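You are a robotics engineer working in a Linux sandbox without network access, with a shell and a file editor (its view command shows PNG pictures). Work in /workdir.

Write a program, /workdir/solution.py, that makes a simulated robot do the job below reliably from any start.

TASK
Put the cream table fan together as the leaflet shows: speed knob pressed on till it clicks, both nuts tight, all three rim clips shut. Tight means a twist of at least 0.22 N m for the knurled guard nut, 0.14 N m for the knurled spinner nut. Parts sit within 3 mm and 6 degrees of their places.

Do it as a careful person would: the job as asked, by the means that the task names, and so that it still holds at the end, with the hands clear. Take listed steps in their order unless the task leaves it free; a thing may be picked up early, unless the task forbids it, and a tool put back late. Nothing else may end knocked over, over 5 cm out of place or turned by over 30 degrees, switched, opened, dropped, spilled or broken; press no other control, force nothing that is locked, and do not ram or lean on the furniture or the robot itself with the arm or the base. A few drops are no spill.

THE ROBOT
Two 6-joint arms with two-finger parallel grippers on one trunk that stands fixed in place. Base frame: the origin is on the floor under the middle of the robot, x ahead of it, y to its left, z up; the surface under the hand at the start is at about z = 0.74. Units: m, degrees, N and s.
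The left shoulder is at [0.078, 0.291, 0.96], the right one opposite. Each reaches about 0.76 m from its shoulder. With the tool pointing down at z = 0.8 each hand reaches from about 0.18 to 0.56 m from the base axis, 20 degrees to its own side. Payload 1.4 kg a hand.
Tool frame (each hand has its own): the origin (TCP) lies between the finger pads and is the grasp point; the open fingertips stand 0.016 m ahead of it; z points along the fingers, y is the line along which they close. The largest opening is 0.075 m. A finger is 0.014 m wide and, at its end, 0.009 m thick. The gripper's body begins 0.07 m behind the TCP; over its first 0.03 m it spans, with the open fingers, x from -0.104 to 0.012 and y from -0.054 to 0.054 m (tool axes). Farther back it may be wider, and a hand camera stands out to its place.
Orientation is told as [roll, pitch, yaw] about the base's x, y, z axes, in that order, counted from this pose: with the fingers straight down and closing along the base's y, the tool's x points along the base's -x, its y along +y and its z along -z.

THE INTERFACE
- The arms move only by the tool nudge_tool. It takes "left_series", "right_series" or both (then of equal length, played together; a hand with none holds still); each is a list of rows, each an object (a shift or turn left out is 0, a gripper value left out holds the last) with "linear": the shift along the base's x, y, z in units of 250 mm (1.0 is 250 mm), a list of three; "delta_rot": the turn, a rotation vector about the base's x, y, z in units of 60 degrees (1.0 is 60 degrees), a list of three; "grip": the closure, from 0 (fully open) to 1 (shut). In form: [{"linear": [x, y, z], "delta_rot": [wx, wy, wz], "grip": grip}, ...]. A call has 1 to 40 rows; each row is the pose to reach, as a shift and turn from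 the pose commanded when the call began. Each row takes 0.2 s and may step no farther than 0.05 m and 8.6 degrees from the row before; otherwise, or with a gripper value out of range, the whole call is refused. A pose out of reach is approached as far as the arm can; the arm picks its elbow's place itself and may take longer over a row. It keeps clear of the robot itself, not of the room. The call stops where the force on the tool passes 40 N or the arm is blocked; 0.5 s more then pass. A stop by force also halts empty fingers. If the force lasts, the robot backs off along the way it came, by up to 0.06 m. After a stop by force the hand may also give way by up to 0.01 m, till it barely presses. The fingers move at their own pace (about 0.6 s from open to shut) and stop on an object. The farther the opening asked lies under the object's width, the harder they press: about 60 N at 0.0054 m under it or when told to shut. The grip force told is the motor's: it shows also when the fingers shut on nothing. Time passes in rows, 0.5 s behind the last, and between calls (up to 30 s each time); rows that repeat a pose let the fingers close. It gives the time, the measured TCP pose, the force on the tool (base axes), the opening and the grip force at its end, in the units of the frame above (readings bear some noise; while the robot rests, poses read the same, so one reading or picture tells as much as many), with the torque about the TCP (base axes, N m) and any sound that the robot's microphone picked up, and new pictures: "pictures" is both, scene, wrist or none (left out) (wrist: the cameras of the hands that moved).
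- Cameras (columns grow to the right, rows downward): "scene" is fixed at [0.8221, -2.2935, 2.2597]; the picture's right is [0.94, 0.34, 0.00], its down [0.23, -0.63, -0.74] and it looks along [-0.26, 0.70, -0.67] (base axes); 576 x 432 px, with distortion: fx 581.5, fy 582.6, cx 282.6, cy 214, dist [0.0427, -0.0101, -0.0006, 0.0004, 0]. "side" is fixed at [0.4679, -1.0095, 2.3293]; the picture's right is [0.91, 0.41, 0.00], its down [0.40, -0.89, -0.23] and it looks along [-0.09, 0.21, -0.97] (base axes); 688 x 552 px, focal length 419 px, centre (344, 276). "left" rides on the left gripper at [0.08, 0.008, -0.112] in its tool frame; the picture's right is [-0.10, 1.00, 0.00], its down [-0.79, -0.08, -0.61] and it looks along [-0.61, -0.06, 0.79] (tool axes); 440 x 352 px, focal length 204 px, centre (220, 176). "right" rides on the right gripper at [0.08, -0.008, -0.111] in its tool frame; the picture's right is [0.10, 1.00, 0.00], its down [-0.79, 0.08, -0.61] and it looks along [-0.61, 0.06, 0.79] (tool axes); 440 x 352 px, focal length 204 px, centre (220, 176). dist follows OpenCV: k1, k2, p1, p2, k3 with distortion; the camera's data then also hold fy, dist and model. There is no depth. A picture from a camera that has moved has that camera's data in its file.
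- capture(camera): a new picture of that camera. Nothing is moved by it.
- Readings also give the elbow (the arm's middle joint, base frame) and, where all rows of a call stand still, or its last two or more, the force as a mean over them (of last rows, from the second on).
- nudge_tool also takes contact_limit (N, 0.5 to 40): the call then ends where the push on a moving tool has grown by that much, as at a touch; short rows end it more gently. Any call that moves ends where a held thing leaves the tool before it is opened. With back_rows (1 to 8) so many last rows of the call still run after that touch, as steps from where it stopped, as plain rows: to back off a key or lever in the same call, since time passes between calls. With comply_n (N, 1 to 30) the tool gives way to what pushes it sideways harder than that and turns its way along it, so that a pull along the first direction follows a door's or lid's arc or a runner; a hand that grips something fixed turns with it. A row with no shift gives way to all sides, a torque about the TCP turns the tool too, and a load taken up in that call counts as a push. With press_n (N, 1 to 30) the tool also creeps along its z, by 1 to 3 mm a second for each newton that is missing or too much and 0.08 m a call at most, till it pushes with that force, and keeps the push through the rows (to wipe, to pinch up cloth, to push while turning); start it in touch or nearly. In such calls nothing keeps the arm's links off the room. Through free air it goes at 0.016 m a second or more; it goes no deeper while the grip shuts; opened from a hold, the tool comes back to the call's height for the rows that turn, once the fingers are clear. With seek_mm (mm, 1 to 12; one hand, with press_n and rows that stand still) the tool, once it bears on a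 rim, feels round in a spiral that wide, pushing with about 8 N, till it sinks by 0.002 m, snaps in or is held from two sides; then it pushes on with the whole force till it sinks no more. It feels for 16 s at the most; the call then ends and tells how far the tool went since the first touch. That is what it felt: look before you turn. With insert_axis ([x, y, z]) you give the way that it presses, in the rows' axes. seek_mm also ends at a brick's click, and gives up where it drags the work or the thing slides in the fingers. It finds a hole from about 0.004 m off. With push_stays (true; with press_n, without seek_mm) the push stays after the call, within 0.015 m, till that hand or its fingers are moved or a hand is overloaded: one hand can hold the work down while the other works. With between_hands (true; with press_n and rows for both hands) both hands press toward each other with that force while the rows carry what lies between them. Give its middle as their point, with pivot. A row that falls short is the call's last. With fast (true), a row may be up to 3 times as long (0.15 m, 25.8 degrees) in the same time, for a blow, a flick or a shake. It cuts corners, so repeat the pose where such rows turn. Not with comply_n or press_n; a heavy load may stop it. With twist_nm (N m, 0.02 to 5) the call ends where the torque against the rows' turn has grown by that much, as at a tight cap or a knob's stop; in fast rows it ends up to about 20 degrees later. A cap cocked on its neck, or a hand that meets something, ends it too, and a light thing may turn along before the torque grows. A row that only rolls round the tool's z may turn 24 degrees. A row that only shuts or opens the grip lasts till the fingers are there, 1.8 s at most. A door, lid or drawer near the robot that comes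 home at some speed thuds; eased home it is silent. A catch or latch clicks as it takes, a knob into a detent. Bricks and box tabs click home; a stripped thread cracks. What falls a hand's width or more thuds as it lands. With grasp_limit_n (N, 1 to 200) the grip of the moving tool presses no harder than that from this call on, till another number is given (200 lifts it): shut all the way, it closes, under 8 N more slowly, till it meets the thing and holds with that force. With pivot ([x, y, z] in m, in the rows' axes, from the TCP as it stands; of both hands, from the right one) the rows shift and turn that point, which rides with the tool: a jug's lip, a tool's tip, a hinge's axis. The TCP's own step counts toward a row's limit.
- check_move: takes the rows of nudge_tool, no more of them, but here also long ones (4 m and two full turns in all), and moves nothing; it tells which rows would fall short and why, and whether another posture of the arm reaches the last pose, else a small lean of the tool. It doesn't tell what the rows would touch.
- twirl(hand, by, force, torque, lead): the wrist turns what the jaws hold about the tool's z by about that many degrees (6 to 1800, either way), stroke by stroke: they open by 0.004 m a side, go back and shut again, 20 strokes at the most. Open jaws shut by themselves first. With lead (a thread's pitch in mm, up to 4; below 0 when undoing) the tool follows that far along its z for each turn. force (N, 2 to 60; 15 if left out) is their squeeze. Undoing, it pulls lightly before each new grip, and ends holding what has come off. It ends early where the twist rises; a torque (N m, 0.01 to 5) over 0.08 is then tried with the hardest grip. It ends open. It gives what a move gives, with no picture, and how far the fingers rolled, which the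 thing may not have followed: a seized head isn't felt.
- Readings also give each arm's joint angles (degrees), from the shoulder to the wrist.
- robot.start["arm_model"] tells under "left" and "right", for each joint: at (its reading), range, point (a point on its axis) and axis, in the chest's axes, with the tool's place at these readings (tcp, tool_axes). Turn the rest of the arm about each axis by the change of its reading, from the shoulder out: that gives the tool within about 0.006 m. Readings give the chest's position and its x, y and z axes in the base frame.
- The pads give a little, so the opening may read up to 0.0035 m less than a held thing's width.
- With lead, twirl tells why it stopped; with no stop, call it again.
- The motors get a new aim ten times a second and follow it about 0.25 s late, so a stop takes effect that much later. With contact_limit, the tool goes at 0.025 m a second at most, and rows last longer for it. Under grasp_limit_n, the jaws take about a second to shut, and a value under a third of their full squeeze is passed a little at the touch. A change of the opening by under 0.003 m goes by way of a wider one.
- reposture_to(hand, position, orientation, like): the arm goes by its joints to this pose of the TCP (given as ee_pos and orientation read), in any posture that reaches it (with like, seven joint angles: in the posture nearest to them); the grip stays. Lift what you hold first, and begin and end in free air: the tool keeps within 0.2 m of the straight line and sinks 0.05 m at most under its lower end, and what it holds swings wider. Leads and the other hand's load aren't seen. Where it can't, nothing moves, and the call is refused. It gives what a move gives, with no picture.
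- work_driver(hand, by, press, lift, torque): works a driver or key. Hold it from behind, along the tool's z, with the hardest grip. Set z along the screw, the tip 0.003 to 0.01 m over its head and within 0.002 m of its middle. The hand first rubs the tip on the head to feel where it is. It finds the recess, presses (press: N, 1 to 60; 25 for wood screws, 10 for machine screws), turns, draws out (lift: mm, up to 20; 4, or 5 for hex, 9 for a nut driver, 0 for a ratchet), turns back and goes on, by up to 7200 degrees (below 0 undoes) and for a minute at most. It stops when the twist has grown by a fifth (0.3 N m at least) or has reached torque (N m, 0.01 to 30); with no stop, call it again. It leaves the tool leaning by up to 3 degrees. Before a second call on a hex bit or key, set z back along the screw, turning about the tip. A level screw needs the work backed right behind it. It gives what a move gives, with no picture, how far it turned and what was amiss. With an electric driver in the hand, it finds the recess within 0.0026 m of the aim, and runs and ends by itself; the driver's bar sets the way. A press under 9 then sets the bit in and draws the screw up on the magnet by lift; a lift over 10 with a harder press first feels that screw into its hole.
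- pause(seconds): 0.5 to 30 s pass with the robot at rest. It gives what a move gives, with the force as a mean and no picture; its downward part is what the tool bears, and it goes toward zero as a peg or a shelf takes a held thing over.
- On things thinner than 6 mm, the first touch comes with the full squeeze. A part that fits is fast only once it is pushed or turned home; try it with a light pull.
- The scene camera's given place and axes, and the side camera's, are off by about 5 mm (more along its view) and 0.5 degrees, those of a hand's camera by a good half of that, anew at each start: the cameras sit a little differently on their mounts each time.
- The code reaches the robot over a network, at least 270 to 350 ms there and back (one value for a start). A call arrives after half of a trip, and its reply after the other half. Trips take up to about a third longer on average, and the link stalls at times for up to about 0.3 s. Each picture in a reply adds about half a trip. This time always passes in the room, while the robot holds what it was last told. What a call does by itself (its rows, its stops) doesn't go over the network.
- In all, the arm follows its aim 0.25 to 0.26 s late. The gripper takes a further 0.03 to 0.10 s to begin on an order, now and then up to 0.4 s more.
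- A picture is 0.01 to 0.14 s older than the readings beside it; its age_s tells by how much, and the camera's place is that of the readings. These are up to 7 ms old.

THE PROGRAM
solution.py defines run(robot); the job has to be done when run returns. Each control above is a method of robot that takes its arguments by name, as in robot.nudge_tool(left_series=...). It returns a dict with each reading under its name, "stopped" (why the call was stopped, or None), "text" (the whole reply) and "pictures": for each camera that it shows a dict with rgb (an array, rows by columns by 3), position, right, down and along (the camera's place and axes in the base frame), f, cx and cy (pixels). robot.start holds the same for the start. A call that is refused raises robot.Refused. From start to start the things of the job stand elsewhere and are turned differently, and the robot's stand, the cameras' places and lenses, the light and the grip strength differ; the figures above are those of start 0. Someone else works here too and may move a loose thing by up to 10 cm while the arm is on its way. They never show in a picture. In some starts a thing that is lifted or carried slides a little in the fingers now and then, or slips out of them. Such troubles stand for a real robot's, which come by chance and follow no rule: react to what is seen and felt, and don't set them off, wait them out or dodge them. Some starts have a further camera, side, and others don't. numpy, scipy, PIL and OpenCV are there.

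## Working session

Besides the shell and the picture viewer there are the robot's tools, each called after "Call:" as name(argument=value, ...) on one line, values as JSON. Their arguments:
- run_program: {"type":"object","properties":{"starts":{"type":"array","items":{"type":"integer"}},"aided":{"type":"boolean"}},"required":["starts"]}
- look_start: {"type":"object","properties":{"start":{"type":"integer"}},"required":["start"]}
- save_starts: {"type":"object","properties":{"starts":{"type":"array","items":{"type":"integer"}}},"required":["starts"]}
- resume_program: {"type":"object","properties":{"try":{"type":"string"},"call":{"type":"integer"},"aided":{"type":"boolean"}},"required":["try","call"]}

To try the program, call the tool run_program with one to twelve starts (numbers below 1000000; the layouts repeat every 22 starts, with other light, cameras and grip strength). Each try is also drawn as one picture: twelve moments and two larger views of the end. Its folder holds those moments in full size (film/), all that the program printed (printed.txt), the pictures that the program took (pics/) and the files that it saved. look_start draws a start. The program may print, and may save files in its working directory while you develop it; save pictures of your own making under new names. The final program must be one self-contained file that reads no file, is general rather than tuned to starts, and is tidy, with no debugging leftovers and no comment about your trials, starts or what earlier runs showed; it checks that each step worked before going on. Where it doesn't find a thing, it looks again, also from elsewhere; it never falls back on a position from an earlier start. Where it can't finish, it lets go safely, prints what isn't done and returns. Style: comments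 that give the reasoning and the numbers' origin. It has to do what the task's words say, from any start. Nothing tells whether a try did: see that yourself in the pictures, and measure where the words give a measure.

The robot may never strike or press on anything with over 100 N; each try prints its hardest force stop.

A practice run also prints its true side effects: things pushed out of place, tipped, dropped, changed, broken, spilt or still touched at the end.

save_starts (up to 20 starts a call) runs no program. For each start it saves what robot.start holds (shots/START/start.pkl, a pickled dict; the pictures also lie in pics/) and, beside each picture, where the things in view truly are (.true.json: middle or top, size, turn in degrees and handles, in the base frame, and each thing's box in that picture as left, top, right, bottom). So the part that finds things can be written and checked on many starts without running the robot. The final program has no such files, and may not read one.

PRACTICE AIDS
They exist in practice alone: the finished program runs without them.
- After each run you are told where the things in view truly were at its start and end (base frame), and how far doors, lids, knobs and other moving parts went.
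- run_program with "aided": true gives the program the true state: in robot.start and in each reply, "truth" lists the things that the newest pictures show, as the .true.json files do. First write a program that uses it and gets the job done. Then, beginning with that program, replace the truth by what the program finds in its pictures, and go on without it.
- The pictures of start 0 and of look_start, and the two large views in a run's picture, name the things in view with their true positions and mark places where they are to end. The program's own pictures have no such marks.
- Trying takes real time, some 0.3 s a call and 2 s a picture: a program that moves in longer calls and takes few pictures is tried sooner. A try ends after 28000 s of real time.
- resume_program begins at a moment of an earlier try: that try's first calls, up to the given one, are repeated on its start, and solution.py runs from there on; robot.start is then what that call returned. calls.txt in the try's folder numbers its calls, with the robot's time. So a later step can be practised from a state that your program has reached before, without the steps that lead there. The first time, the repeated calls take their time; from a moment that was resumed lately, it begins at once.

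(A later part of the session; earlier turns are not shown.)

```bash
cd /workdir; pkill -f "mem.log"; ls; wc -l src/*.py; cat src/a_base.py src/b_calib.py src/c_move.py
```

```text
dev
pics
runs
shots
solution.py
src
start0
   313 src/a_base.py
   193 src/b_calib.py
   175 src/c_move.py
   174 src/d_fit.py
    79 src/d_tint.py
   159 src/e_shapes.py
   212 src/f_plan.py
   207 src/g_find.py
   338 src/h_carry.py
   529 src/i_build.py
  2379 total
from functools import lru_cache

import cv2
import numpy as np
import scipy.sparse as sparse
from scipy.spatial import cKDTree
from scipy.spatial.distance import cdist
from scipy.spatial.transform import Rotation

HANDS = ("left", "right")
UP = np.array([0.0, 0.0, 1.0])
TABLE = 0.74                        # height of the bench, from the task
DOWN = np.diag([-1.0, 1.0, -1.0])   # tool axes at orientation [0, 0, 0]
OPEN = 0.075                        # widest opening of the fingers
REAL_JOINTS = [0, 1, 3, 4, 5, 6]    # the readings list a third joint that does not move


class Trouble(Exception):
    """A step that cannot be done."""


# ---------------------------------------------------------------- geometry

def norm(v):
    return np.linalg.norm(v, axis=-1)


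def unit(v):
    return np.asarray(v) / np.maximum(norm(v), 1e-12)[..., None]


def turn(rotvec):
    """Rotation matrices of rotation vectors (radians)."""
    rotvec = np.asarray(rotvec, float)
    return Rotation.from_rotvec(rotvec.reshape(-1, 3)).as_matrix().reshape(rotvec.shape + (3,))


def rotvec(R):
    return Rotation.from_matrix(np.reshape(R, (-1, 3, 3))).as_rotvec().reshape(np.shape(R)[:-1])


def about(axis, degrees):
    return turn(np.radians(degrees)[..., None] * np.asarray(axis, float))


def spin(degrees):
    return about(UP, np.asarray(degrees, float))


def inverse(R):
    return np.swapaxes(R, -1, -2)


def apply(R, v):
    return np.einsum("...ij,...j->...i", R, v)


def wrap(degrees, period=360.0):
    return (degrees + period / 2) % period - period / 2


def bearing(v):
    v = np.asarray(v)
    return np.degrees(np.arctan2(v[..., 1], v[..., 0]))


def heading(degrees):
    a = np.radians(degrees)
    return np.stack([np.cos(a), np.sin(a), np.zeros_like(a)], -1)


def angle_about(axis, u, v):
    """Signed angle (radians) that takes u to v round the axis."""
    return np.arctan2(np.cross(u, v) @ axis, (u * v).sum(-1) - (u @ axis) * (v @ axis))


def relative(frame, pose):
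    """A pose, told in a frame."""
    return frame[1].T @ (pose[0] - frame[0]), frame[1].T @ pose[1]


def compose(frame, pose):
    return frame[0] + apply(frame[1], pose[0]), frame[1] @ pose[1]


def raised(pose, height):
    return pose[0] + height * UP, pose[1]


def grid(*axes):
    """All combinations of the axes' values, as one flat array for each axis."""
    return [values.ravel() for values in np.meshgrid(*axes, indexing="ij")]


def tool(azimuth, lean, roll=0.0):
    """Tool axes: fingers leaning from straight down towards an azimuth, then rolled."""
    return spin(azimuth) @ about([0, -1, 0], np.asarray(lean, float)) @ DOWN @ spin(roll)


# ---------------------------------------------------------------- arms

class Chain:
    """Geometry of a six-joint arm, given at the joint angles `home`."""

    def __init__(self, home, limits, points, axes, tcp, frame):
        self.home, self.limits, self.points, self.axes, self.tcp, self.frame = home, limits, points, axes, tcp, frame

    def moved(self, shift, R):
        return Chain(self.home, self.limits, self.points @ R.T + shift, self.axes @ R.T,
                     R @ self.tcp + shift, R @ self.frame)

    def forward(self, q):
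        """TCP, tool axes, and each joint's point and axis, for any stack of joint angles."""
        R, t = np.broadcast_to(np.eye(3), q.shape[:-1] + (3, 3)), np.zeros(q.shape[:-1] + (3,))
        points, axes = [], []
        for i in range(6):
            points.append(R @ self.points[i] + t)
            axes.append(R @ self.axes[i])
            R = R @ turn((q[..., i] - self.home[i])[..., None] * self.axes[i])
            t = points[-1] - R @ self.points[i]
        return R @ self.tcp + t, R @ self.frame, np.stack(points, -2), np.stack(axes, -2)

    def solve(self, p, R):
        """Joint angles (elbow up) for any stack of poses; NaN where out of reach.

        Joints 2 to 4 are parallel and joints 5 and 6 meet in a point that lies in the
        arm's plane, so the angles follow one after the other."""
        P, A = self.points, self.axes
        normal, z0 = A[1], self.frame[:, 2]
        wrist0 = P[5] + A[5] * ((P[4] - P[5]) @ A[5])
        wrist = p + R @ (self.frame.T @ (wrist0 - self.tcp))
        d1 = angle_about(A[0], np.cross(normal, UP), wrist - P[0])
        undo = turn(-d1[..., None] * A[0])
        wrist, R = apply(undo, wrist - P[0]) + P[0], undo @ R
        side = np.sign(np.cross(normal, z0) @ A[4])
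        pitch = angle_about(normal, A[4], side * np.cross(normal, R[..., 2]))
        pitched = turn(pitch[..., None] * normal)
        R = inverse(pitched) @ R
        d5 = angle_about(A[4], z0, R[..., 2])
        d6 = angle_about(A[5], self.frame[:, 0], apply(turn(-d5[..., None] * A[4]), R[..., 0]))
        span = wrist + pitched @ (P[3] - wrist0) - P[1]
        upper, fore = P[2] - P[1], P[3] - P[2]
        bend = (norm(span) ** 2 - upper @ upper - fore @ fore) / (2 * norm(upper) * norm(fore))
        d3 = np.arccos(np.clip(bend, -1, 1)) - angle_about(normal, upper, fore)
        d2 = angle_about(normal, upper + turn(d3[..., None] * normal) @ fore, span)
        q = self.home + np.stack([d1, d2, d3, pitch - d2 - d3, d5, d6], -1)
        middle = self.limits.mean(1)
        q = middle + wrap(q - middle, 2 * np.pi)
        return np.where((np.abs(bend) < 1)[..., None], q, np.nan)


class Arm:
    """One arm: its readings, and the errors that separate them from the truth."""

    # Rough masses (kg) of the links behind joints 2 to 6; they only shape the sag,
    # whose size is calibrated.
    MASSES = (1.3, 0.9, 0.4, 0.4, 0.7)
    # The errors: 6 joint zeros (rad); the camera's shift (m) and turn (rad) on its mount; the sag
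    # of joints 2 to 4 (rad per N m); the shoulder's shift and turn on the trunk.
    EXPECTED = np.r_[np.zeros(12), np.radians([0.05, 0.13, 0.33]), np.zeros(6)]
    SPREAD = np.r_[np.radians([2, 0.5, 0.5, 2, 2, 2]), [0.004] * 3, np.radians([0.25] * 3),
                   np.radians([0.015, 0.05, 0.08]), [0.0015] * 3, np.radians([0.3] * 3)]
    # Play in the gears (rad): the upright first joint trails its motor, the wrist
    # joints hang to the side that gravity pulls them to.
    TRAIL = np.radians(0.11)
    HANG = np.radians([0, 0, 0, 0.2, 0.25, 0])
    # N m per rad by which a joint's command lies beyond it, from the force that is read in pushes.
    SPRINGS = np.array([80.0, 80.0, 80.0, 10.0, 10.0, 10.0])

    def __init__(self, start, name):
        model = start["arm_model"][name]
        self.name = name
        self.side = 1 if name == "left" else -1
        self.told = Chain(np.radians(model["at"])[REAL_JOINTS], np.radians(model["range"])[REAL_JOINTS],
                          np.array(model["point"])[REAL_JOINTS], unit(np.array(model["axis"])[REAL_JOINTS]),
                          np.array(model["tcp"]), turn(rotvec(np.array(model["tool_axes"]).T))
                          ).moved(np.array(start["chest position"]), np.array(start["chest axes"]).T)
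        self.levelled = self.told       # the same arm, once the trunk's own lean is known
        self.q = self.told.home.copy()  # joint readings
        self.trailing = 0.0             # side of the first joint's play, -1 to 1
        self.set_errors(self.EXPECTED)

    def set_errors(self, errors):
        self.errors = errors.copy()
        self.shoulder = self.levelled.points[0]
        R = turn(errors[18:21])
        chain = self.levelled.moved(errors[15:18] + self.shoulder - R @ self.shoulder, R)
        self.forward, self.solve = chain.forward, chain.solve

    def margin(self, q):
        """Degrees by which true joint angles keep from the nearest limit (-99 where out of reach).

        The straight arm is a limit too: each mm of reach that is left counts as 1.5 degrees."""
        P, A = self.told.points, self.told.axes
        upper, fore = P[2] - P[1], P[3] - P[2]
        bend = q[..., 2] - self.told.home[2] + angle_about(A[1], upper, fore)
        reach = 1500 * (norm(upper) + norm(fore)) * (1 - np.cos(bend / 2))
        q = q - self.errors[:6]
        room = np.degrees(np.minimum(q - self.told.limits[:, 0], self.told.limits[:, 1] - q))
        return np.nan_to_num(np.minimum(room.min(-1), reach), nan=-99.0)

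    def weight(self, q):
        """Torque of gravity about each joint."""
        _, R, P, A = self.told.forward(q)
        middles = ((P[..., 1, :] + P[..., 2, :]) / 2, (P[..., 2, :] + P[..., 3, :]) / 2,
                   P[..., 3, :], P[..., 4, :], P[..., 5, :] + 0.03 * R[..., 2])
        torque = np.zeros(q.shape)
        for link, (middle, mass) in enumerate(zip(middles, self.MASSES), 1):
            moment = np.cross(middle[..., None, :] - P, -9.8 * mass * UP)
            torque[..., :link + 1] += (moment * A).sum(-1)[..., :link + 1]
        return torque

    def strain(self, q):
        """How far the joints' commands must lie beyond q for the fingertips to push straight down with 1 N."""
        p, R, P, A = self.forward(q)
        return -np.cross(A, (p + 0.016 * R[..., 2])[..., None, :] - P)[..., 2] / self.SPRINGS

    def bias(self, q, trailing):
        """What the true joint angles have beyond the readings q."""
        torque = self.weight(q)
        bias = self.errors[:6] + self.HANG * np.tanh(torque / 0.1)
        bias[..., 0] -= self.TRAIL * trailing
        bias[..., 1:4] += self.errors[12:15] * torque[..., 1:4]
        return bias

    def correct(self, q, trailing, p, R):
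        """True pose of something on the hand that is read at p, R."""
        p0, R0 = self.told.forward(q)[:2]
        p1, R1 = self.forward(q + self.bias(q, trailing))[:2]
        return p1 + R1 @ R0.T @ (p - p0), R1 @ R0.T @ R

    def note(self, reply):
        """Take over the readings of a reply."""
        axes = Rotation.from_euler("xyz", reply[self.name + "_orientation"], degrees=True).as_matrix() @ DOWN
        self.read = np.array(reply[self.name + "_ee_pos"]), axes
        q = np.radians(reply[self.name + "_joint angles"])[REAL_JOINTS]
        finer = self.told.solve(*self.read)     # the pose is told more finely than the angles
        if np.abs(finer - q).max() < 0.02:
            q = finer
        self.trailing = float(np.clip(self.trailing + (q[0] - self.q[0]) / self.TRAIL, -1, 1))
        self.q = q
        self.width = reply[self.name + "_grip_width"]
        self.gripping = reply[self.name + "_grasp_force"] > 5

    def pose(self):
        """True pose of the tool."""
        return self.correct(self.q, self.trailing, *self.read)

    def joints(self):
        """True joint angles."""
        return self.q + self.bias(self.q, self.trailing)

    def reading_for(self, q):
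        """The poses that are read when the true joint angles are q."""
        near = q - self.bias(q - self.errors[:6], self.trailing)
        return self.told.forward(q - self.bias(near, self.trailing))[:2]


# ---------------------------------------------------------------- cameras

class View:
    """A picture of a hand's camera, with the camera's true place."""

    def __init__(self, arm, picture, other):
        self.arm, self.q, self.trailing = arm, arm.q.copy(), arm.trailing
        self.width, self.read_tool = arm.width, arm.read
        self.others = hand_solids(other.pose(), other.width)
        self.rgb = np.asarray(picture["rgb"])[..., :3]
        self.f = picture["f"]
        # The data count from a pixel's corner, the arrays from its middle.
        self.centre = np.array([picture["cx"], picture["cy"]]) - 0.5
        axes = np.array([picture["right"], picture["down"], picture["along"]]).T
        self.read = np.array(picture["position"], float), turn(rotvec(axes))
        self.p, self.R = self.modelled()
        self._levels = self._covered = None

    def modelled(self):
        """The camera's place as the arm's readings and errors give it."""
        p, R = self.arm.correct(self.q, self.trailing, *self.read)
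        hand = R @ self.read[1].T @ self.read_tool[1]
        return p + hand @ self.arm.errors[6:9], turn(hand @ self.arm.errors[9:12]) @ R

    def tool(self):
        """The tool's pose that goes with the camera's place."""
        p, R = self.arm.correct(self.q, self.trailing, *self.read_tool)
        eye, axes = self.modelled()
        return self.p + self.R @ axes.T @ (p - eye), self.R @ axes.T @ R

    def match_up(self, seen, true):
        """Move the camera so that what it shows at one pose comes to be at another."""
        self.p, self.R = compose(true, relative(seen, (self.p, self.R)))

    def levels(self):
        if self._levels is None:
            self._levels = cv2.GaussianBlur(self.rgb.astype(np.float32), (0, 0), 0.5)
        return self._levels

    def covered(self):
        if self._covered is None:
            self._covered = gripper_mask(self, 2)
        return self._covered

    def project(self, points):
        local = (points - self.p) @ self.R
        return self.f * local[..., :2] / np.maximum(local[..., 2:], 1e-3) + self.centre

    def rays(self, pixels):
        flat = (np.asarray(pixels, float) - self.centre) / self.f
        return unit(np.concatenate([flat, np.ones_like(flat[..., :1])], -1) @ self.R.T)

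    def on_plane(self, pixels, z):
        rays = self.rays(pixels)
        return self.p + rays * ((z - self.p[2]) / rays[..., 2:])


# ---------------------------------------------------------------- calibration
# The readings lie degrees off the truth, mostly by constant errors of the joints' zeros.
# These are found by asking that every spot of the room that several pictures show be one
# point in space (a bundle adjustment).

def find_spots(view):
    """Store the picture's SIFT spots, leaving out the gripper, which rides with the camera."""
    mask = (~gripper_mask(view, 8)).astype(np.uint8)
    grey = cv2.cvtColor(view.rgb, cv2.COLOR_RGB2GRAY)
    spots, looks = cv2.SIFT_create(1500, contrastThreshold=0.012).detectAndCompute(grey, mask)
    if looks is None:
        spots, looks = [], np.ones((0, 128), np.float32)
    # OpenCV's doubled first octave shifts the spots by a quarter pixel.
    view.spots = (np.array([s.pt for s in spots]).reshape(-1, 2) - 0.25 - view.centre) / view.f
    view.looks = np.sqrt(looks / looks.sum(1, keepdims=True))


def match_spots(a, b, slack):
    """Index pairs of spots that look alike and whose rays meet within the slack (rad)."""
    if min(len(a.spots), len(b.spots)) < 10 or a.R[:, 2] @ b.R[:, 2] < 0.3:
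        return []
    likeness = a.looks @ b.looks.T
    first, best = np.arange(len(likeness)), likeness.argmax(1)
    two = np.sqrt(np.maximum(2 + 2 * np.partition(-likeness, 1, axis=1)[:, :2], 0))
    good = (two[:, 0] < 0.8 * two[:, 1]) & (likeness.argmax(0)[best] == first)
    i, j = first[good], best[good]
< truncated lines 362-404 >
...nts.append(point)
    return np.array(points), np.array(sightings)


def adjust(arms, views, points, sightings, tolerances):
    """Gauss-Newton on the arms' errors, the cameras' places and the points.

    The tolerance (pixels) beyond which a sighting loses its weight shrinks round by round."""
    seen_in, seen = sightings[:, 0].astype(int), sightings[:, 1].astype(int)
    count, f = len(views), views[0].f
    first_point, first_error = 6 * count, 6 * count + 3 * len(points)
    kinds = len(Arm.SPREAD)
    size = first_error + kinds * len(arms)
    # What the model cannot explain of a camera's place: about 0.7 mm and 0.12 degrees.
    trust = 1 / np.r_[[0.0007] * 3, np.radians([0.12] * 3)]

    def misfit(view):
        p, R = view.modelled()
        return trust * np.r_[view.p - p, rotvec(view.R @ R.T)]

    for tolerance in tolerances:
        axes = np.array([v.R for v in views])[seen_in]
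        offset = points[seen] - np.array([v.p for v in views])[seen_in]
        local = apply(inverse(axes), offset)
        depth = np.maximum(local[:, 2:], 0.02)
        residual = f * (local[:, :2] / depth - sightings[:, 2:])
        weight = 1 / (0.4 * np.sqrt(1 + (norm(residual) / tolerance) ** 2))    # spots are good to 0.4 px
        slope = np.concatenate([np.broadcast_to(np.eye(2), (len(local), 2, 2)),
                                -(local[:, :2] / depth)[..., None]], 2)
        by_point = (f * weight / depth[:, 0])[:, None, None] * slope @ inverse(axes)
        values = np.concatenate([-by_point, np.cross(by_point, offset[:, None]), by_point], 2)
        columns = np.c_[6 * seen_in[:, None] + np.arange(6), first_point + 3 * seen[:, None] + np.arange(3)]
        blocks = [sparse.csr_matrix((values.ravel(), np.repeat(columns, 2, 0).ravel(),
                                     9 * np.arange(2 * len(local) + 1)), (2 * len(local), size))]
        residuals = [(residual * weight[:, None]).ravel()]
        for k, view in enumerate(views):
            base = first_error + kinds * arms.index(view.arm)
            block = sparse.lil_matrix((6, size))
            block[:, 6 * k:6 * k + 6] = np.diag(trust)
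            block[:, base:base + kinds] = -trust[:, None] * camera_slopes(view)
            blocks.append(block)
            residuals.append(misfit(view))
        for k, arm in enumerate(arms):
            blocks.append(sparse.diags(1 / arm.SPREAD, first_error + kinds * k, (kinds, size)))
            residuals.append((arm.errors - arm.EXPECTED) / arm.SPREAD)
        J = sparse.vstack(blocks).tocsr()
        step = -solve_with_points(J.T @ J + 10 * sparse.identity(size), J.T @ np.concatenate(residuals),
                                  first_point, first_error)
        for view, change in zip(views, step[:first_point].reshape(-1, 6)):
            view.p, view.R = view.p + change[:3], turn(change[3:]) @ view.R
        points += step[first_point:first_error].reshape(-1, 3)
        for arm, change in zip(arms, step[first_error:].reshape(-1, kinds)):
            arm.set_errors(arm.errors + change)
    return norm(residual)


def solve_with_points(H, g, first, end):
    """Solve H x = g, where the unknowns from first to end are points that only tie to the others."""
    H = H.tocsr()
    rest = np.r_[:first, end:H.shape[0]]
    own = H[first:end, first:end].tobsr((3, 3))
    own.data = np.linalg.inv(own.data)
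    tie = H[rest][:, first:end]
    passed = tie @ own
    x = np.zeros(len(g))
    x[rest] = np.linalg.solve((H[rest][:, rest] - passed @ tie.T).toarray(), g[rest] - passed @ g[first:end])
    x[first:end] = own @ (g[first:end] - tie.T @ x[rest])
    return x


def camera_slopes(view):
    """How each of the arm's errors shifts and turns the camera."""
    _, hand, points, axes = view.arm.forward(view.q + view.arm.errors[:6])
    slopes = np.zeros((6, len(Arm.SPREAD)))
    slopes[:, :6] = np.c_[np.cross(axes, view.p - points), axes].T
    slopes[:3, 6:9] = slopes[3:, 9:12] = hand
    slopes[:, 12:15] = slopes[:, 1:4] * view.arm.weight(view.q)[1:4]
    slopes[:, 15:] = np.eye(6)
    slopes[:3, 18:] = np.cross(np.eye(3), view.p - view.arm.shoulder).T
    return slopes


def calibrate(arms, views, rough):
    """Fit the arms' errors to the views; returns the points of the room that were found."""
    for view in views:
        if not hasattr(view, "spots"):
            find_spots(view)
    # At first the cameras may be 6 degrees off each; after that a pair of rays must nearly meet.
    rounds = [(0.2, np.geomspace(15, 0.8, 10))] * rough + [(0.012, np.geomspace(1.5, 0.5, 5))]
    for slack, tolerances in rounds:
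        points, sightings = link_spots(views, slack)
        if len(points) < 100:
            raise Trouble("the pictures have too little in common to calibrate the arms")
        misses = adjust(arms, views, points, sightings, tolerances)
    return points[np.bincount(sightings[misses < 0.8, 1].astype(int), minlength=len(points)) >= 3]


def fit_plane(points, tolerances, stiffness=0.0):
    """Slopes and height at x = y = 0 of the near-level plane that most of the points lie in."""
    A = np.c_[points[:, :2], np.ones(len(points))]
    plane = np.array([0, 0, np.median(points[:, 2])])
    for tolerance in tolerances:
        weight = 1 / (1 + ((A @ plane - points[:, 2]) / tolerance) ** 2) ** 2
        plane = np.linalg.solve(A.T @ (A * weight[:, None]) + np.diag([stiffness, stiffness, 0]),
                                A.T @ (weight * points[:, 2]))
    return plane


def level(arms, views, plane, height):
    """Turn the robot and its views so that a plane becomes level, at a given height; returns the move.

    The trunk itself leans by a degree or so, which no reading and no joint's zero tells."""
    R = turn(np.cross(unit(np.r_[-plane[:2], 1]), UP))
    chest = np.array([0, 0, 0.96])
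    shift = chest - R @ chest
    if height is not None:
        shift[2] = height - (R @ [0, 0, plane[2]])[2]
    for arm in arms:
        arm.levelled = arm.levelled.moved(shift, R)
        arm.set_errors(arm.errors)
    for view in views:
        view.p, view.R = R @ view.p + shift, R @ view.R
    return shift, R


# ---------------------------------------------------------------- clearance

# Cross-sections of a finger: tool z, least and greatest x, thickness (from the task's
# figures and from the outline that one hand's camera sees of the other).
FINGER = np.array([[0.016, -0.008, 0.007, 0.006], [0.008, -0.015, 0.008, 0.009], [0.0, -0.021, 0.008, 0.010],
                   [-0.012, -0.031, 0.009, 0.014], [-0.025, -0.043, 0.009, 0.020], [-0.04, -0.058, 0.010, 0.030],
                   [-0.053, -0.092, 0.011, 0.038], [-0.066, -0.095, 0.012, 0.038]])
FINGER_POINTS = np.array([[x, y, z] for z, x0, x1, thick in FINGER for y in (0.0, thick)
                          for x in np.linspace(x0, x1, 2 + int((x1 - x0) / 0.014))])
# Balls (x, y, z, radius) round the gripper's body, its motor, the camera and the camera's stalk.
HAND_BALLS = np.array([[x, y, -0.078, 0.017] for x in (-0.088, -0.06, -0.032, -0.004) for y in (-0.039, -0.013, 0.013, 0.039)]
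                      + [[-0.044, 0, z, 0.031] for z in (-0.105, -0.135, -0.165)]
                      + [[0.088, y, -0.12, 0.016] for y in (-0.007, 0.007)]
                      + [[x, 0, -0.121, 0.012] for x in (0.02, 0.04, 0.06)])
FINGER_COUNT = 2 * len(FINGER_POINTS)


def arm_balls(arm, q, width):
    """Centres and radii of balls that cover the fingers (first), the hand and the arm."""
    p, R, P, _ = arm.forward(q)
    finger = FINGER_POINTS + [0, width / 2, 0]
    local = np.r_[finger, finger * [1, -1, 1], HAND_BALLS[:, :3]]
    along = np.linspace(0, 1, 6)[:, None]
    centres = np.concatenate([p[..., None, :] + local @ inverse(R), P[..., 4:5, :],
                              P[..., 3:4, :] * (1 - along) + P[..., 2:3, :] * along], -2)
    return centres, np.r_[np.zeros(FINGER_COUNT), HAND_BALLS[:, 3], 0.04, [0.045] * 6]


def tube(inner, outer, low, high, centre=(0.0, 0.0)):
    """Distance function of an upright tube; with an inner radius of 0 it is a full cylinder."""
    def distance(points):
        radius = norm(points[..., :2] - centre)
        out = np.maximum(radius - outer, inner - radius) if inner else radius - outer
        up = np.maximum(points[..., 2] - high, low - points[..., 2])
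        return np.hypot(np.maximum(out, 0), np.maximum(up, 0)) + np.minimum(np.maximum(out, up), 0)
    return distance


def box(centre, half, R=np.eye(3)):
    """Distance function of a box."""
    def distance(points):
        out = np.abs((points - centre) @ R) - half
        return norm(np.maximum(out, 0)) + np.minimum(out.max(-1), 0)
    return distance


def clearance(obstacles, centres, radii):
    gap = np.full(centres.shape[:-2], 1.0)
    for distance in obstacles:
        gap = np.minimum(gap, (distance(centres) - radii).min(-1))
    return gap


def blend(start, end, shares):
    """Poses on the straight way between two poses."""
    (p0, R0), (p1, R1) = start, end
    shares = np.asarray(shares, float)[:, None]
    return p0 + shares * (p1 - p0), turn(shares * rotvec(R1 @ R0.T)) @ R0


# ---------------------------------------------------------------- motion

STIFFNESS = 600.0   # N per m by which the command lies beyond what the hand touches
HOP = 0.014         # friction swallows up to 8 mm of a move that turns back
NO_LEAD = np.zeros(3), np.eye(3)


class Body:
    """The robot's controls, in true poses."""

    def __init__(self, robot):
        self.robot = robot
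        self.arms = [Arm(robot.start, name) for name in HANDS]
        self.left, self.right = self.arms
        self.sounds = ""    # what the microphone has picked up
        self.take(robot.start)
        for arm in self.arms:
            arm.aim = arm.read      # the pose commanded last, from which a call's rows count

    def other(self, arm):
        return self.left if arm is self.right else self.right

    def take(self, reply):
        for arm in self.arms:
            arm.note(reply)
        self.sounds += reply.get("heard") or ""
        return reply

    def look(self, arm):
        return View(arm, self.robot.capture(camera=arm.name)["pictures"][arm.name], self.other(arm))

    def play(self, arm, p, R, width=None, **options):
        """Command a series of poses, given as they are read."""
        rows = [{"linear": (shift / 0.25).tolist(), "delta_rot": (np.degrees(swing) / 60).tolist()}
                for shift, swing in zip(p - arm.aim[0], rotvec(R @ arm.aim[1].T))]
        if width is not None:
            for row in rows:
                row["grip"] = float(np.clip(1 - width / OPEN, 0, 1))
        try:
            reply = self.take(self.robot.nudge_tool(**{arm.name + "_series": rows}, **options))
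        except self.robot.Refused as why:
            raise Trouble(f"a move of the {arm.name} hand was refused: {why}")
        # After a stop or a press the robot goes on from where the hand is.
        arm.aim = arm.read if reply["stopped"] or "press_n" in options else (p[-1], R[-1])
        return reply

    def stay(self, arm, rows, **options):
        """Play rows that stand still."""
        return self.play(arm, np.array([arm.aim[0]] * rows), np.array([arm.aim[1]] * rows), **options)

    def lag(self, arm, push=0.0):
        """The shift and turn by which the command lies beyond the hand, with a push (N) downward added.

        Friction and a load account for a centimetre at most; any more would press on something."""
        shift, swing = arm.aim[0] - arm.read[0], rotvec(arm.aim[1] @ arm.read[1].T)
        return (shift * 0.01 / max(norm(shift), 0.01) - push / STIFFNESS * UP,
                turn(swing * 0.06 / max(norm(swing), 0.06)))

    def follow(self, arm, path, lead=NO_LEAD, push=0.0, step=0.035, swing=7.5, **options):
        """Follow a dense path of true joint angles, easing in and out; returns the last reply.

        lead: a shift and turn by which the command is to run ahead of the path.
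        push: N with which fingertips that are in touch bear down. The wrist is far softer than the
              arm, so a command that merely lay lower would push sideways as much as down."""
        p, R = arm.reading_for(path + push * arm.strain(path))
        p, R = np.r_[[arm.aim[0]], p + lead[0]], np.r_[[arm.aim[1]], lead[1] @ R]
        cost = np.maximum(norm(np.diff(p, axis=0)) / step, np.degrees(norm(rotvec(R[1:] @ inverse(R[:-1])))) / swing)
        cost = np.r_[0, np.cumsum(cost + 1e-9)]
        count = int(np.ceil(cost[-1])) + 1
        pace = np.r_[0.5, np.ones(count - 2), 0.5] if count > 2 else np.array([0.5, 0.5])
        places = np.interp(np.cumsum(pace) / pace.sum() * cost[-1], cost, np.arange(len(cost)))
        poses = [blend((p[k], R[k]), (p[k + 1], R[k + 1]), [place - k])
                 for place, k in zip(places, np.minimum(places.astype(int), len(p) - 2))]
        p, R = (np.concatenate(part + part[-1:]) for part in zip(*poses))
        for first in range(0, len(p), 40):
            reply = self.play(arm, p[first:first + 40], R[first:first + 40], **options)
            if reply["stopped"]:
                break
        return reply

    def trace(self, arm, p, R, **options):
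        """Go through a dense series of true poses."""
        path = arm.solve(p, R)
        if np.isnan(path).any():
            raise Trouble(f"the {arm.name} hand cannot reach {np.round(p[-1], 3)}")
        return self.follow(arm, path, **options)

    def line(self, arm, p, R=None, **options):
        """Go straight to a true pose."""
        start = arm.pose()
        return self.trace(arm, *blend(start, (p, start[1] if R is None else R), np.linspace(0, 1, 11)[1:]), **options)

    def settle(self, arm, p, R, within=0.0006, tries=3):
        """Come down on a pose by a hop; returns by how much it is missed.

        The joints' friction leaves a millimetre or two of a sideways move undone, and sets that free on the way
        down. After a hop the hand lags behind its command just as it will further down, to about 0.4 mm."""
        hop = next((hop for hop in (HOP, HOP / 2) if arm.margin(arm.solve(p + hop * UP, R)) > 0), 0.0)
        heights = hop * np.sin(np.linspace(0, np.pi, 11))[1:, None]
        for _ in range(tries):
            self.trace(arm, p + heights * UP, np.array([R] * len(heights)), lead=self.lag(arm), step=0.003, swing=4)
            miss, swing = arm.pose()[0] - p, np.degrees(norm(rotvec(R @ arm.pose()[1].T)))
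            if norm(miss * [1, 1, 0.4]) < within and swing < 1000 * within:
                break
        return norm(miss)

    def lean_on(self, arm, push=0.0):
        """Push down with so many N from where the hand is; with none, the hand goes slack."""
        return self.follow(arm, arm.joints()[None], push=push, step=0.005, swing=2)

    def grip(self, arm, width, force=200.0):
        """Open the fingers to a width, or shut them (width 0) with a force."""
        return self.stay(arm, 2, width=width, grasp_limit_n=force)
```

```bash
cd /workdir; sed -n 295,313p src/a_base.py; sed -n 30,78p src/b_calib.py; cat src/d_fit.py src/d_tint.py
```

```text
            self._levels = cv2.GaussianBlur(self.rgb.astype(np.float32), (0, 0), 0.5)
        return self._levels

    def covered(self):
        if self._covered is None:
            self._covered = gripper_mask(self, 2)
        return self._covered

    def project(self, points):
        local = (points - self.p) @ self.R
        return self.f * local[..., :2] / np.maximum(local[..., 2:], 1e-3) + self.centre

    def rays(self, pixels):
        flat = (np.asarray(pixels, float) - self.centre) / self.f
        return unit(np.concatenate([flat, np.ones_like(flat[..., :1])], -1) @ self.R.T)

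    def on_plane(self, pixels, z):
        rays = self.rays(pixels)
        return self.p + rays * ((z - self.p[2]) / rays[..., 2:])
    line = unit(b.p - a.p)
    off = np.abs((np.cross(line, ray_a) * ray_b).sum(1))
    good = off < slack * np.maximum(norm(np.cross(line, ray_a)), norm(np.cross(line, ray_b)))
    i, j = i[good], j[good]
    if slack > 0.05:    # too loose to sort out false pairs: these must agree among themselves
        if len(i) < 14:
            return []
        agree = cv2.findEssentialMat(a.spots[i], b.spots[j], np.eye(3), cv2.RANSAC, 0.99, 0.8 / a.f)[1]
        if agree is None or agree.sum() < 14:
            return []
        i, j = i[agree[:, 0] > 0], j[agree[:, 0] > 0]
    return list(zip(i, j))


def link_spots(views, slack):
    """Points in space, and for each sighting its view, its point and its place in the picture."""
    parent = {}

    def root(key):
        while parent.setdefault(key, key) != key:
            key = parent[key]
        return key

    for a in range(len(views)):
        for b in range(a):
            for i, j in match_spots(views[a], views[b], slack):
                parent[root((a, i))] = root((b, j))
    tracks = {}
    for key in list(parent):
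        tracks.setdefault(root(key), []).append(key)
    points, sightings = [], []
    for track in tracks.values():
        if len({v for v, _ in track}) < len(track):
            continue
        eyes = np.array([views[v].p for v, _ in track])
        rays = unit(np.array([views[v].R @ np.r_[views[v].spots[i], 1] for v, i in track]))
        across = np.eye(3) - rays[:, :, None] * rays[:, None, :]
        point = np.linalg.solve(across.sum(0) + 1e-9 * np.eye(3), apply(across, eyes).sum(0))
        depth = ((point - eyes) * rays).sum(1)
        if depth.min() > 0.12 and depth.max() < 5 and (norm(apply(across, point - eyes)) / depth).max() < slack:
            sightings += [(v, len(points), *views[v].spots[i]) for v, i in track]
            points.append(point)
    return np.array(points), np.array(sightings)


def adjust(arms, views, points, sightings, tolerances):
    """Gauss-Newton on the arms' errors, the cameras' places and the points.

    The tolerance (pixels) beyond which a sighting loses its weight shrinks round by round."""


# ---------------------------------------------------------------- fitting shapes to pictures

def circle(radius, z, centre=(0.0, 0.0)):
    count = 72 if radius > 0.03 else 36
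    return heading(np.arange(count) * 360 / count) * radius + [*centre, z]


def lathe(*profile, centre=(0.0, 0.0)):
    return np.concatenate([circle(radius, z, centre) for radius, z in profile])


def block(x, y, z):
    return np.array([[a, b, c] for a in x for b in y for c in z])


def hull_of(pixels):
    """Indices of the convex outline, in the order in which (dy, -dx) points outward."""
    return cv2.convexHull(pixels.astype(np.float32), clockwise=False, returnPoints=False)[:, 0]


def inside(outline, pixels, grow):
    """Which pixels lie in a convex outline that is grown by so many pixels."""
    sides = unit(np.roll(outline, -1, 0) - outline)
    normals = np.c_[sides[:, 1], -sides[:, 0]]
    return (pixels @ normals.T - (outline * normals).sum(1)).max(1) < grow


def hand_solids(tool_pose, width):
    """Convex pieces of a hand: each finger in two parts, the body and the motor."""
    finger = FINGER_POINTS + [0, width / 2, 0]
    parts = [piece * [1, side, 1] for side in (1, -1)
             for piece in (finger[finger[:, 2] > -0.045], finger[finger[:, 2] < -0.035])]
    parts += [block((-0.104, 0.012), (-0.054, 0.054), (-0.056, -0.09)),
              lathe((0.03, -0.09), (0.03, -0.2), centre=(-0.044, 0))]
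    return [tool_pose[0] + part @ tool_pose[1].T for part in parts]


def gripper_mask(view, grow):
    """Pixels that the camera's own gripper covers."""
    mask = np.zeros(view.rgb.shape[:2], np.uint8)
    for solid in hand_solids(view.tool(), view.width):
        cv2.fillConvexPoly(mask, cv2.convexHull(view.project(solid).round().astype(np.int32)), 1)
    return cv2.dilate(mask, np.ones((2 * grow + 1,) * 2, np.uint8)) > 0


class Shape:
    """What a thing shows to a camera, in its own frame (z up from its foot).

    solids: convex clouds of points; the outline of their union counts.
    marks:  convex clouds that stand out from the solids by their colour.
    rings:  flat closed curves, each with what to expect of the brightness: +1 brighter inside,
            -1 darker inside, 0 either, WIRE a thin bright line."""

    def __init__(self, solids=(), marks=(), rings=()):
        self.solids, self.marks, self.rings = list(solids), list(marks), list(rings)

    def contour(self, view, pose, covers):
        """Visible contour points (own frame), their outward normals in the picture, and their kinds."""
        place = lambda points: pose[0] + points @ pose[1].T

        def outline(points):
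            pixels = view.project(points)
            return pixels[hull_of(pixels)], norm(points.mean(0) - view.p)

        in_front = lambda points: ((points - view.p) @ view.R[:, 2]).min() > 0.03
        blinds = [outline(c) for c in covers if in_front(c)]
        own = [outline(place(s)) for s in self.solids]
        found = [np.zeros((0, 6))]
        items = [(s, 0) for s in self.solids + self.marks] + self.rings
        for k, (points, kind) in enumerate(items):
            if not in_front(place(points)):
                continue
            pixels = view.project(place(points))
            order = hull_of(pixels)
            order = np.r_[order, order[0]]
            length = np.r_[0, np.cumsum(norm(np.diff(pixels[order], axis=0)))]
            at = np.arange(0.5, length[-1], max(1.5, length[-1] / 150))
            walk = lambda values, s: np.stack([np.interp(s % length[-1], length, c) for c in values[order].T], 1)
            local = walk(points, at)
            world = place(local)
            where, tangent = view.project(world), unit(walk(pixels, at + 1) - walk(pixels, at - 1))
            keep = ((where > 4) & (where < np.array(view.rgb.shape[1::-1]) - 5)).all(1)
            keep[keep] = ~view.covered()[where[keep, 1].astype(int), where[keep, 0].astype(int)]
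            for shade, depth in blinds:
                keep &= ~(inside(shade, where, 1) & (norm(world - view.p) > depth - 0.01))
            for j, (shade, depth) in enumerate(own):
                if k < len(own) and j != k:
                    keep &= ~inside(shade, where, 1)
                elif len(own) <= k < len(own) + len(self.marks):
                    keep &= ~(inside(shade, where, 1) & (norm(place(points).mean(0) - view.p) > depth + 0.004))
            found.append(np.c_[local, tangent[:, 1], -tangent[:, 0], np.full(len(at), kind)][keep])
        found = np.concatenate(found)
        return found[:, :3], found[:, 3:5], found[:, 5]


WIRE = 2


def find_edges(view, pixels, normals, kinds, reach):
    """How far along each normal the best edge lies (pixels), and how strong it is."""
    steps = np.arange(-reach - 2, reach + 2.01, 0.5)
    spots = pixels[:, None] + steps[:, None] * normals[:, None]
    along = normals[:, None, ::-1] * [1, -1]
    profile = sum(cv2.remap(view.levels(), (spots + s * along).astype(np.float32), None, cv2.INTER_CUBIC,
                            borderMode=cv2.BORDER_REPLICATE) for s in (-0.7, 0, 0.7)) / 3
    slope = profile[:, 4:-2] - profile[:, 2:-4]
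    light = profile.mean(2)
    ridge = light[:, 3:-3] - (light[:, :-6] + light[:, 6:]) / 2
    kinds = kinds[:, None]
    # A change of hue counts double: cream and the bench may be equally bright.
    mean = slope.mean(2)
    strength = np.sqrt(mean ** 2 + 4 * slope.var(2))
    strength = np.where(kinds == 0, strength, np.where(kinds == WIRE, ridge, strength * (kinds * mean < 0)))
    steps = steps[3:-3]
    peak = (strength[:, 1:-1] >= strength[:, :-2]) & (strength[:, 1:-1] > strength[:, 2:])
    worth = peak * np.sqrt(np.maximum(strength[:, 1:-1], 0)) * np.exp(-0.5 * (steps[1:-1] / reach) ** 2)
    row, best = np.arange(len(pixels)), worth.argmax(1) + 1
    a, b, c = (strength[row, best + d] for d in (-1, 0, 1))
    offset = steps[best] + 0.5 * np.clip((a - c) / np.minimum(2 * (a - 2 * b + c), -1e-6), -0.5, 0.5)
    return offset, b * (worth.max(1) > 0)


class Fit:
    """A pose found by fit(), with the share of the visible contour that the pictures bear out."""

    def __init__(self, pose, support):
        self.pose, self.support = pose, support


EDGE = 6.0      # grey levels per pixel from which a change is an edge, not grain


def fit(shape, views, guess, doubt, reaches, covers=(), axes=np.eye(3), pivot=None):
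    """Move a shape from a guessed pose till its contours lie on the edges in the views.

    doubt: how far the guess may be off along the three axes (m) and about them (degrees), at a pivot.
    reaches: how far (pixels) edges are sought, round by round."""
    p, R = guess
    to_pivot = np.eye(6)
    if pivot is not None:
        to_pivot[3:, :3] = np.cross(np.eye(3), pivot - p)
    axes = to_pivot @ np.kron(np.eye(2), axes)
    # Glare swells or shrinks a whole outline by half a pixel; each view gets a term for that.
    pull = np.eye(6 + len(views)) / 0.5 ** 2
    pull[:6, :6] = axes / np.maximum(np.r_[doubt[:3], np.radians(doubt[3:])], 1e-6) ** 2 @ axes.T
    for reach in reaches:
        slopes, offsets, strengths, owners = [], [], [], []
        for k, view in enumerate(views):
            local, normals, kinds = shape.contour(view, (p, R), list(covers) + view.others)
            if len(local) < 6:
                continue
            lever = local @ R.T
            offset, strength = find_edges(view, view.project(p + lever), normals, kinds, reach)
            seen = (p + lever - view.p) @ view.R
            by_shift = np.c_[normals, -(normals * seen[:, :2]).sum(1) / seen[:, 2]] * (view.f / seen[:, 2:]) @ view.R.T
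            slopes.append(np.c_[by_shift, np.cross(lever, by_shift), kinds != WIRE])
            offsets.append(offset)
            strengths.append(strength)
            owners.append(np.full(len(local), k))
        if not slopes:
            return Fit(guess, 0.0)
        slopes, offsets, strengths, owners = map(np.concatenate, (slopes, offsets, strengths, owners))
        J = np.c_[slopes[:, :6], slopes[:, 6:] * (owners[:, None] == np.arange(len(views)))]
        away = np.r_[p - guess[0], rotvec(R @ guess[1].T), np.zeros(len(views))]
        step = np.zeros(J.shape[1])
        for tolerance in np.geomspace(reach, reach / 4, 4):
            # Neighbouring contour points err together, so each counts as good to a pixel only.
            weight = np.clip(strengths / (2 * EDGE), 0, 1) ** 2 / (1 + ((offsets - J @ step) / tolerance) ** 2) ** 2
            step = np.linalg.solve(J.T @ (J * weight[:, None]) + pull, J.T @ (weight * offsets) - pull @ away)
        p, R = p + step[:3], turn(step[3:6]) @ R
    good = (np.abs(offsets - J @ step) < 0.8) & (strengths > EDGE)
    return Fit((p, R), good.sum() / max(len(good), 30))     # a scrap of contour proves nothing


# ---------------------------------------------------------------- finding things by their colour

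BLUE, LIGHT = np.eye(2)


def tint_at(views, points, mix, covers=()):
    """A mix of blueness and brightness at a table of points: the median over the views, NaN where none sees.

    Glare, and whatever stands higher or lower than the points, falls elsewhere in each view and drops out."""
    seen = []
    for view in views:
        logs = np.log(view.levels() + 12)       # as logarithms, to which the exposure only adds
        image = (mix[0] * (logs[..., 2] - logs[..., 0]) + mix[1] * logs.mean(2)).astype(np.float32)
        image[view.covered()] = np.nan
        for solid in list(covers) + view.others:
            if ((solid - view.p) @ view.R[:, 2]).min() > 0.03:
                cv2.fillConvexPoly(image, cv2.convexHull(view.project(solid).round().astype(np.int32)), np.nan)
        pixels = np.clip(view.project(points), -9, 9999).astype(np.float32)
        seen.append(cv2.remap(image, pixels, None, cv2.INTER_LINEAR, borderValue=np.nan))
    seen = np.sort(seen, 0)
    count = np.isfinite(seen).sum(0, keepdims=True)
    return (np.take_along_axis(seen, (count - 1) // 2, 0) + np.take_along_axis(seen, count // 2, 0))[0] / 2


def summit(places, marks):
    """The middle of the highest peak in a series of marks; None where there is no peak."""
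    best = marks.argmax()
    if marks[best] <= max(np.median(marks), marks[0], marks[-1], 0):
        return None
    weight = np.maximum(marks - (marks[best] + np.median(marks)) / 2, 0) * (np.abs(places - places[best]) < 7)
    return float(weight @ places / weight.sum())


class Sign:
    """Level patches at one height of a thing that stand out from their surroundings by a tint."""

    CELL = 0.0025   # of the map in which they are sought: about a pixel at the distance of the bench

    def __init__(self, height, mix, patches, holes=(), limit=2.0):
        self.height, self.mix, self.patches, self.holes = height, mix, patches, holes
        self.limit = limit      # to the contrast that counts: else anything gaudy would outdo a pale part

    def stencil(self, yaw):
        """Masks of the patches, and of them together with a band round them."""
        size = max(norm(patch[:, :2]).max() for patch in self.patches)
        band = int(np.clip(0.7 * size, 0.01, 0.02) / self.CELL)
        half = int(size / self.CELL) + band + 1
        inner = np.zeros((2 * half + 1,) * 2, np.uint8)
        for value, clouds in ((1, self.patches), (0, self.holes)):
            for cloud in clouds:
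                cells = (cloud @ spin(yaw).T)[:, 1::-1] / self.CELL + half
                cv2.fillConvexPoly(inner, cv2.convexHull(cells.round().astype(np.int32)), value)
        window = cv2.dilate(inner, cv2.getStructuringElement(cv2.MORPH_ELLIPSE, (2 * band + 1,) * 2))
        return inner.astype(np.float32), window.astype(np.float32)

    def search(self, views, yaws, allowed):
        """The likeliest places on the bench, best first: likeness (up to 1) and pose of each."""
        x, y = np.meshgrid(np.arange(0.1, 0.95, self.CELL), np.arange(-0.6, 0.6, self.CELL), indexing="ij")
        feet = np.stack([x, y, np.full_like(x, TABLE)], -1)
        image = tint_at(views, feet + self.height * UP, self.mix)
        known = np.isfinite(image).astype(np.float32)
        image = self.limit * np.tanh(np.nan_to_num(image - np.nanmedian(image)) / self.limit)
        total = lambda values, mask: cv2.filter2D(values, -1, mask, borderType=cv2.BORDER_CONSTANT)
        best, best_yaw = np.zeros(x.shape), np.zeros(x.shape)
        for yaw in yaws:
            # The correlation between the stencil and the map, over the cells that were seen.
            inner, window = self.stencil(yaw)
            count = total(known, window) + 1e-3
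            share, mean = total(known, inner) / count, total(image, window) / count
            spread = total(image ** 2, window) / count - mean ** 2 + 0.05 ** 2     # a faint likeness is none
            likeness = (total(image, inner) / count - share * mean) / np.sqrt(np.maximum(share * (1 - share) * spread, 1e-6))
            likeness *= count > 0.7 * window.sum()
            best_yaw[likeness > best] = yaw
            best = np.maximum(best, likeness)
        peaks = (best == cv2.dilate(best, np.ones((11, 11)))) & (best > 0.3)
        peaks[peaks] = allowed(feet[peaks])
        return [(best[peaks][k], (feet[peaks][k], spin(best_yaw[peaks][k]))) for k in np.argsort(-best[peaks])]
```

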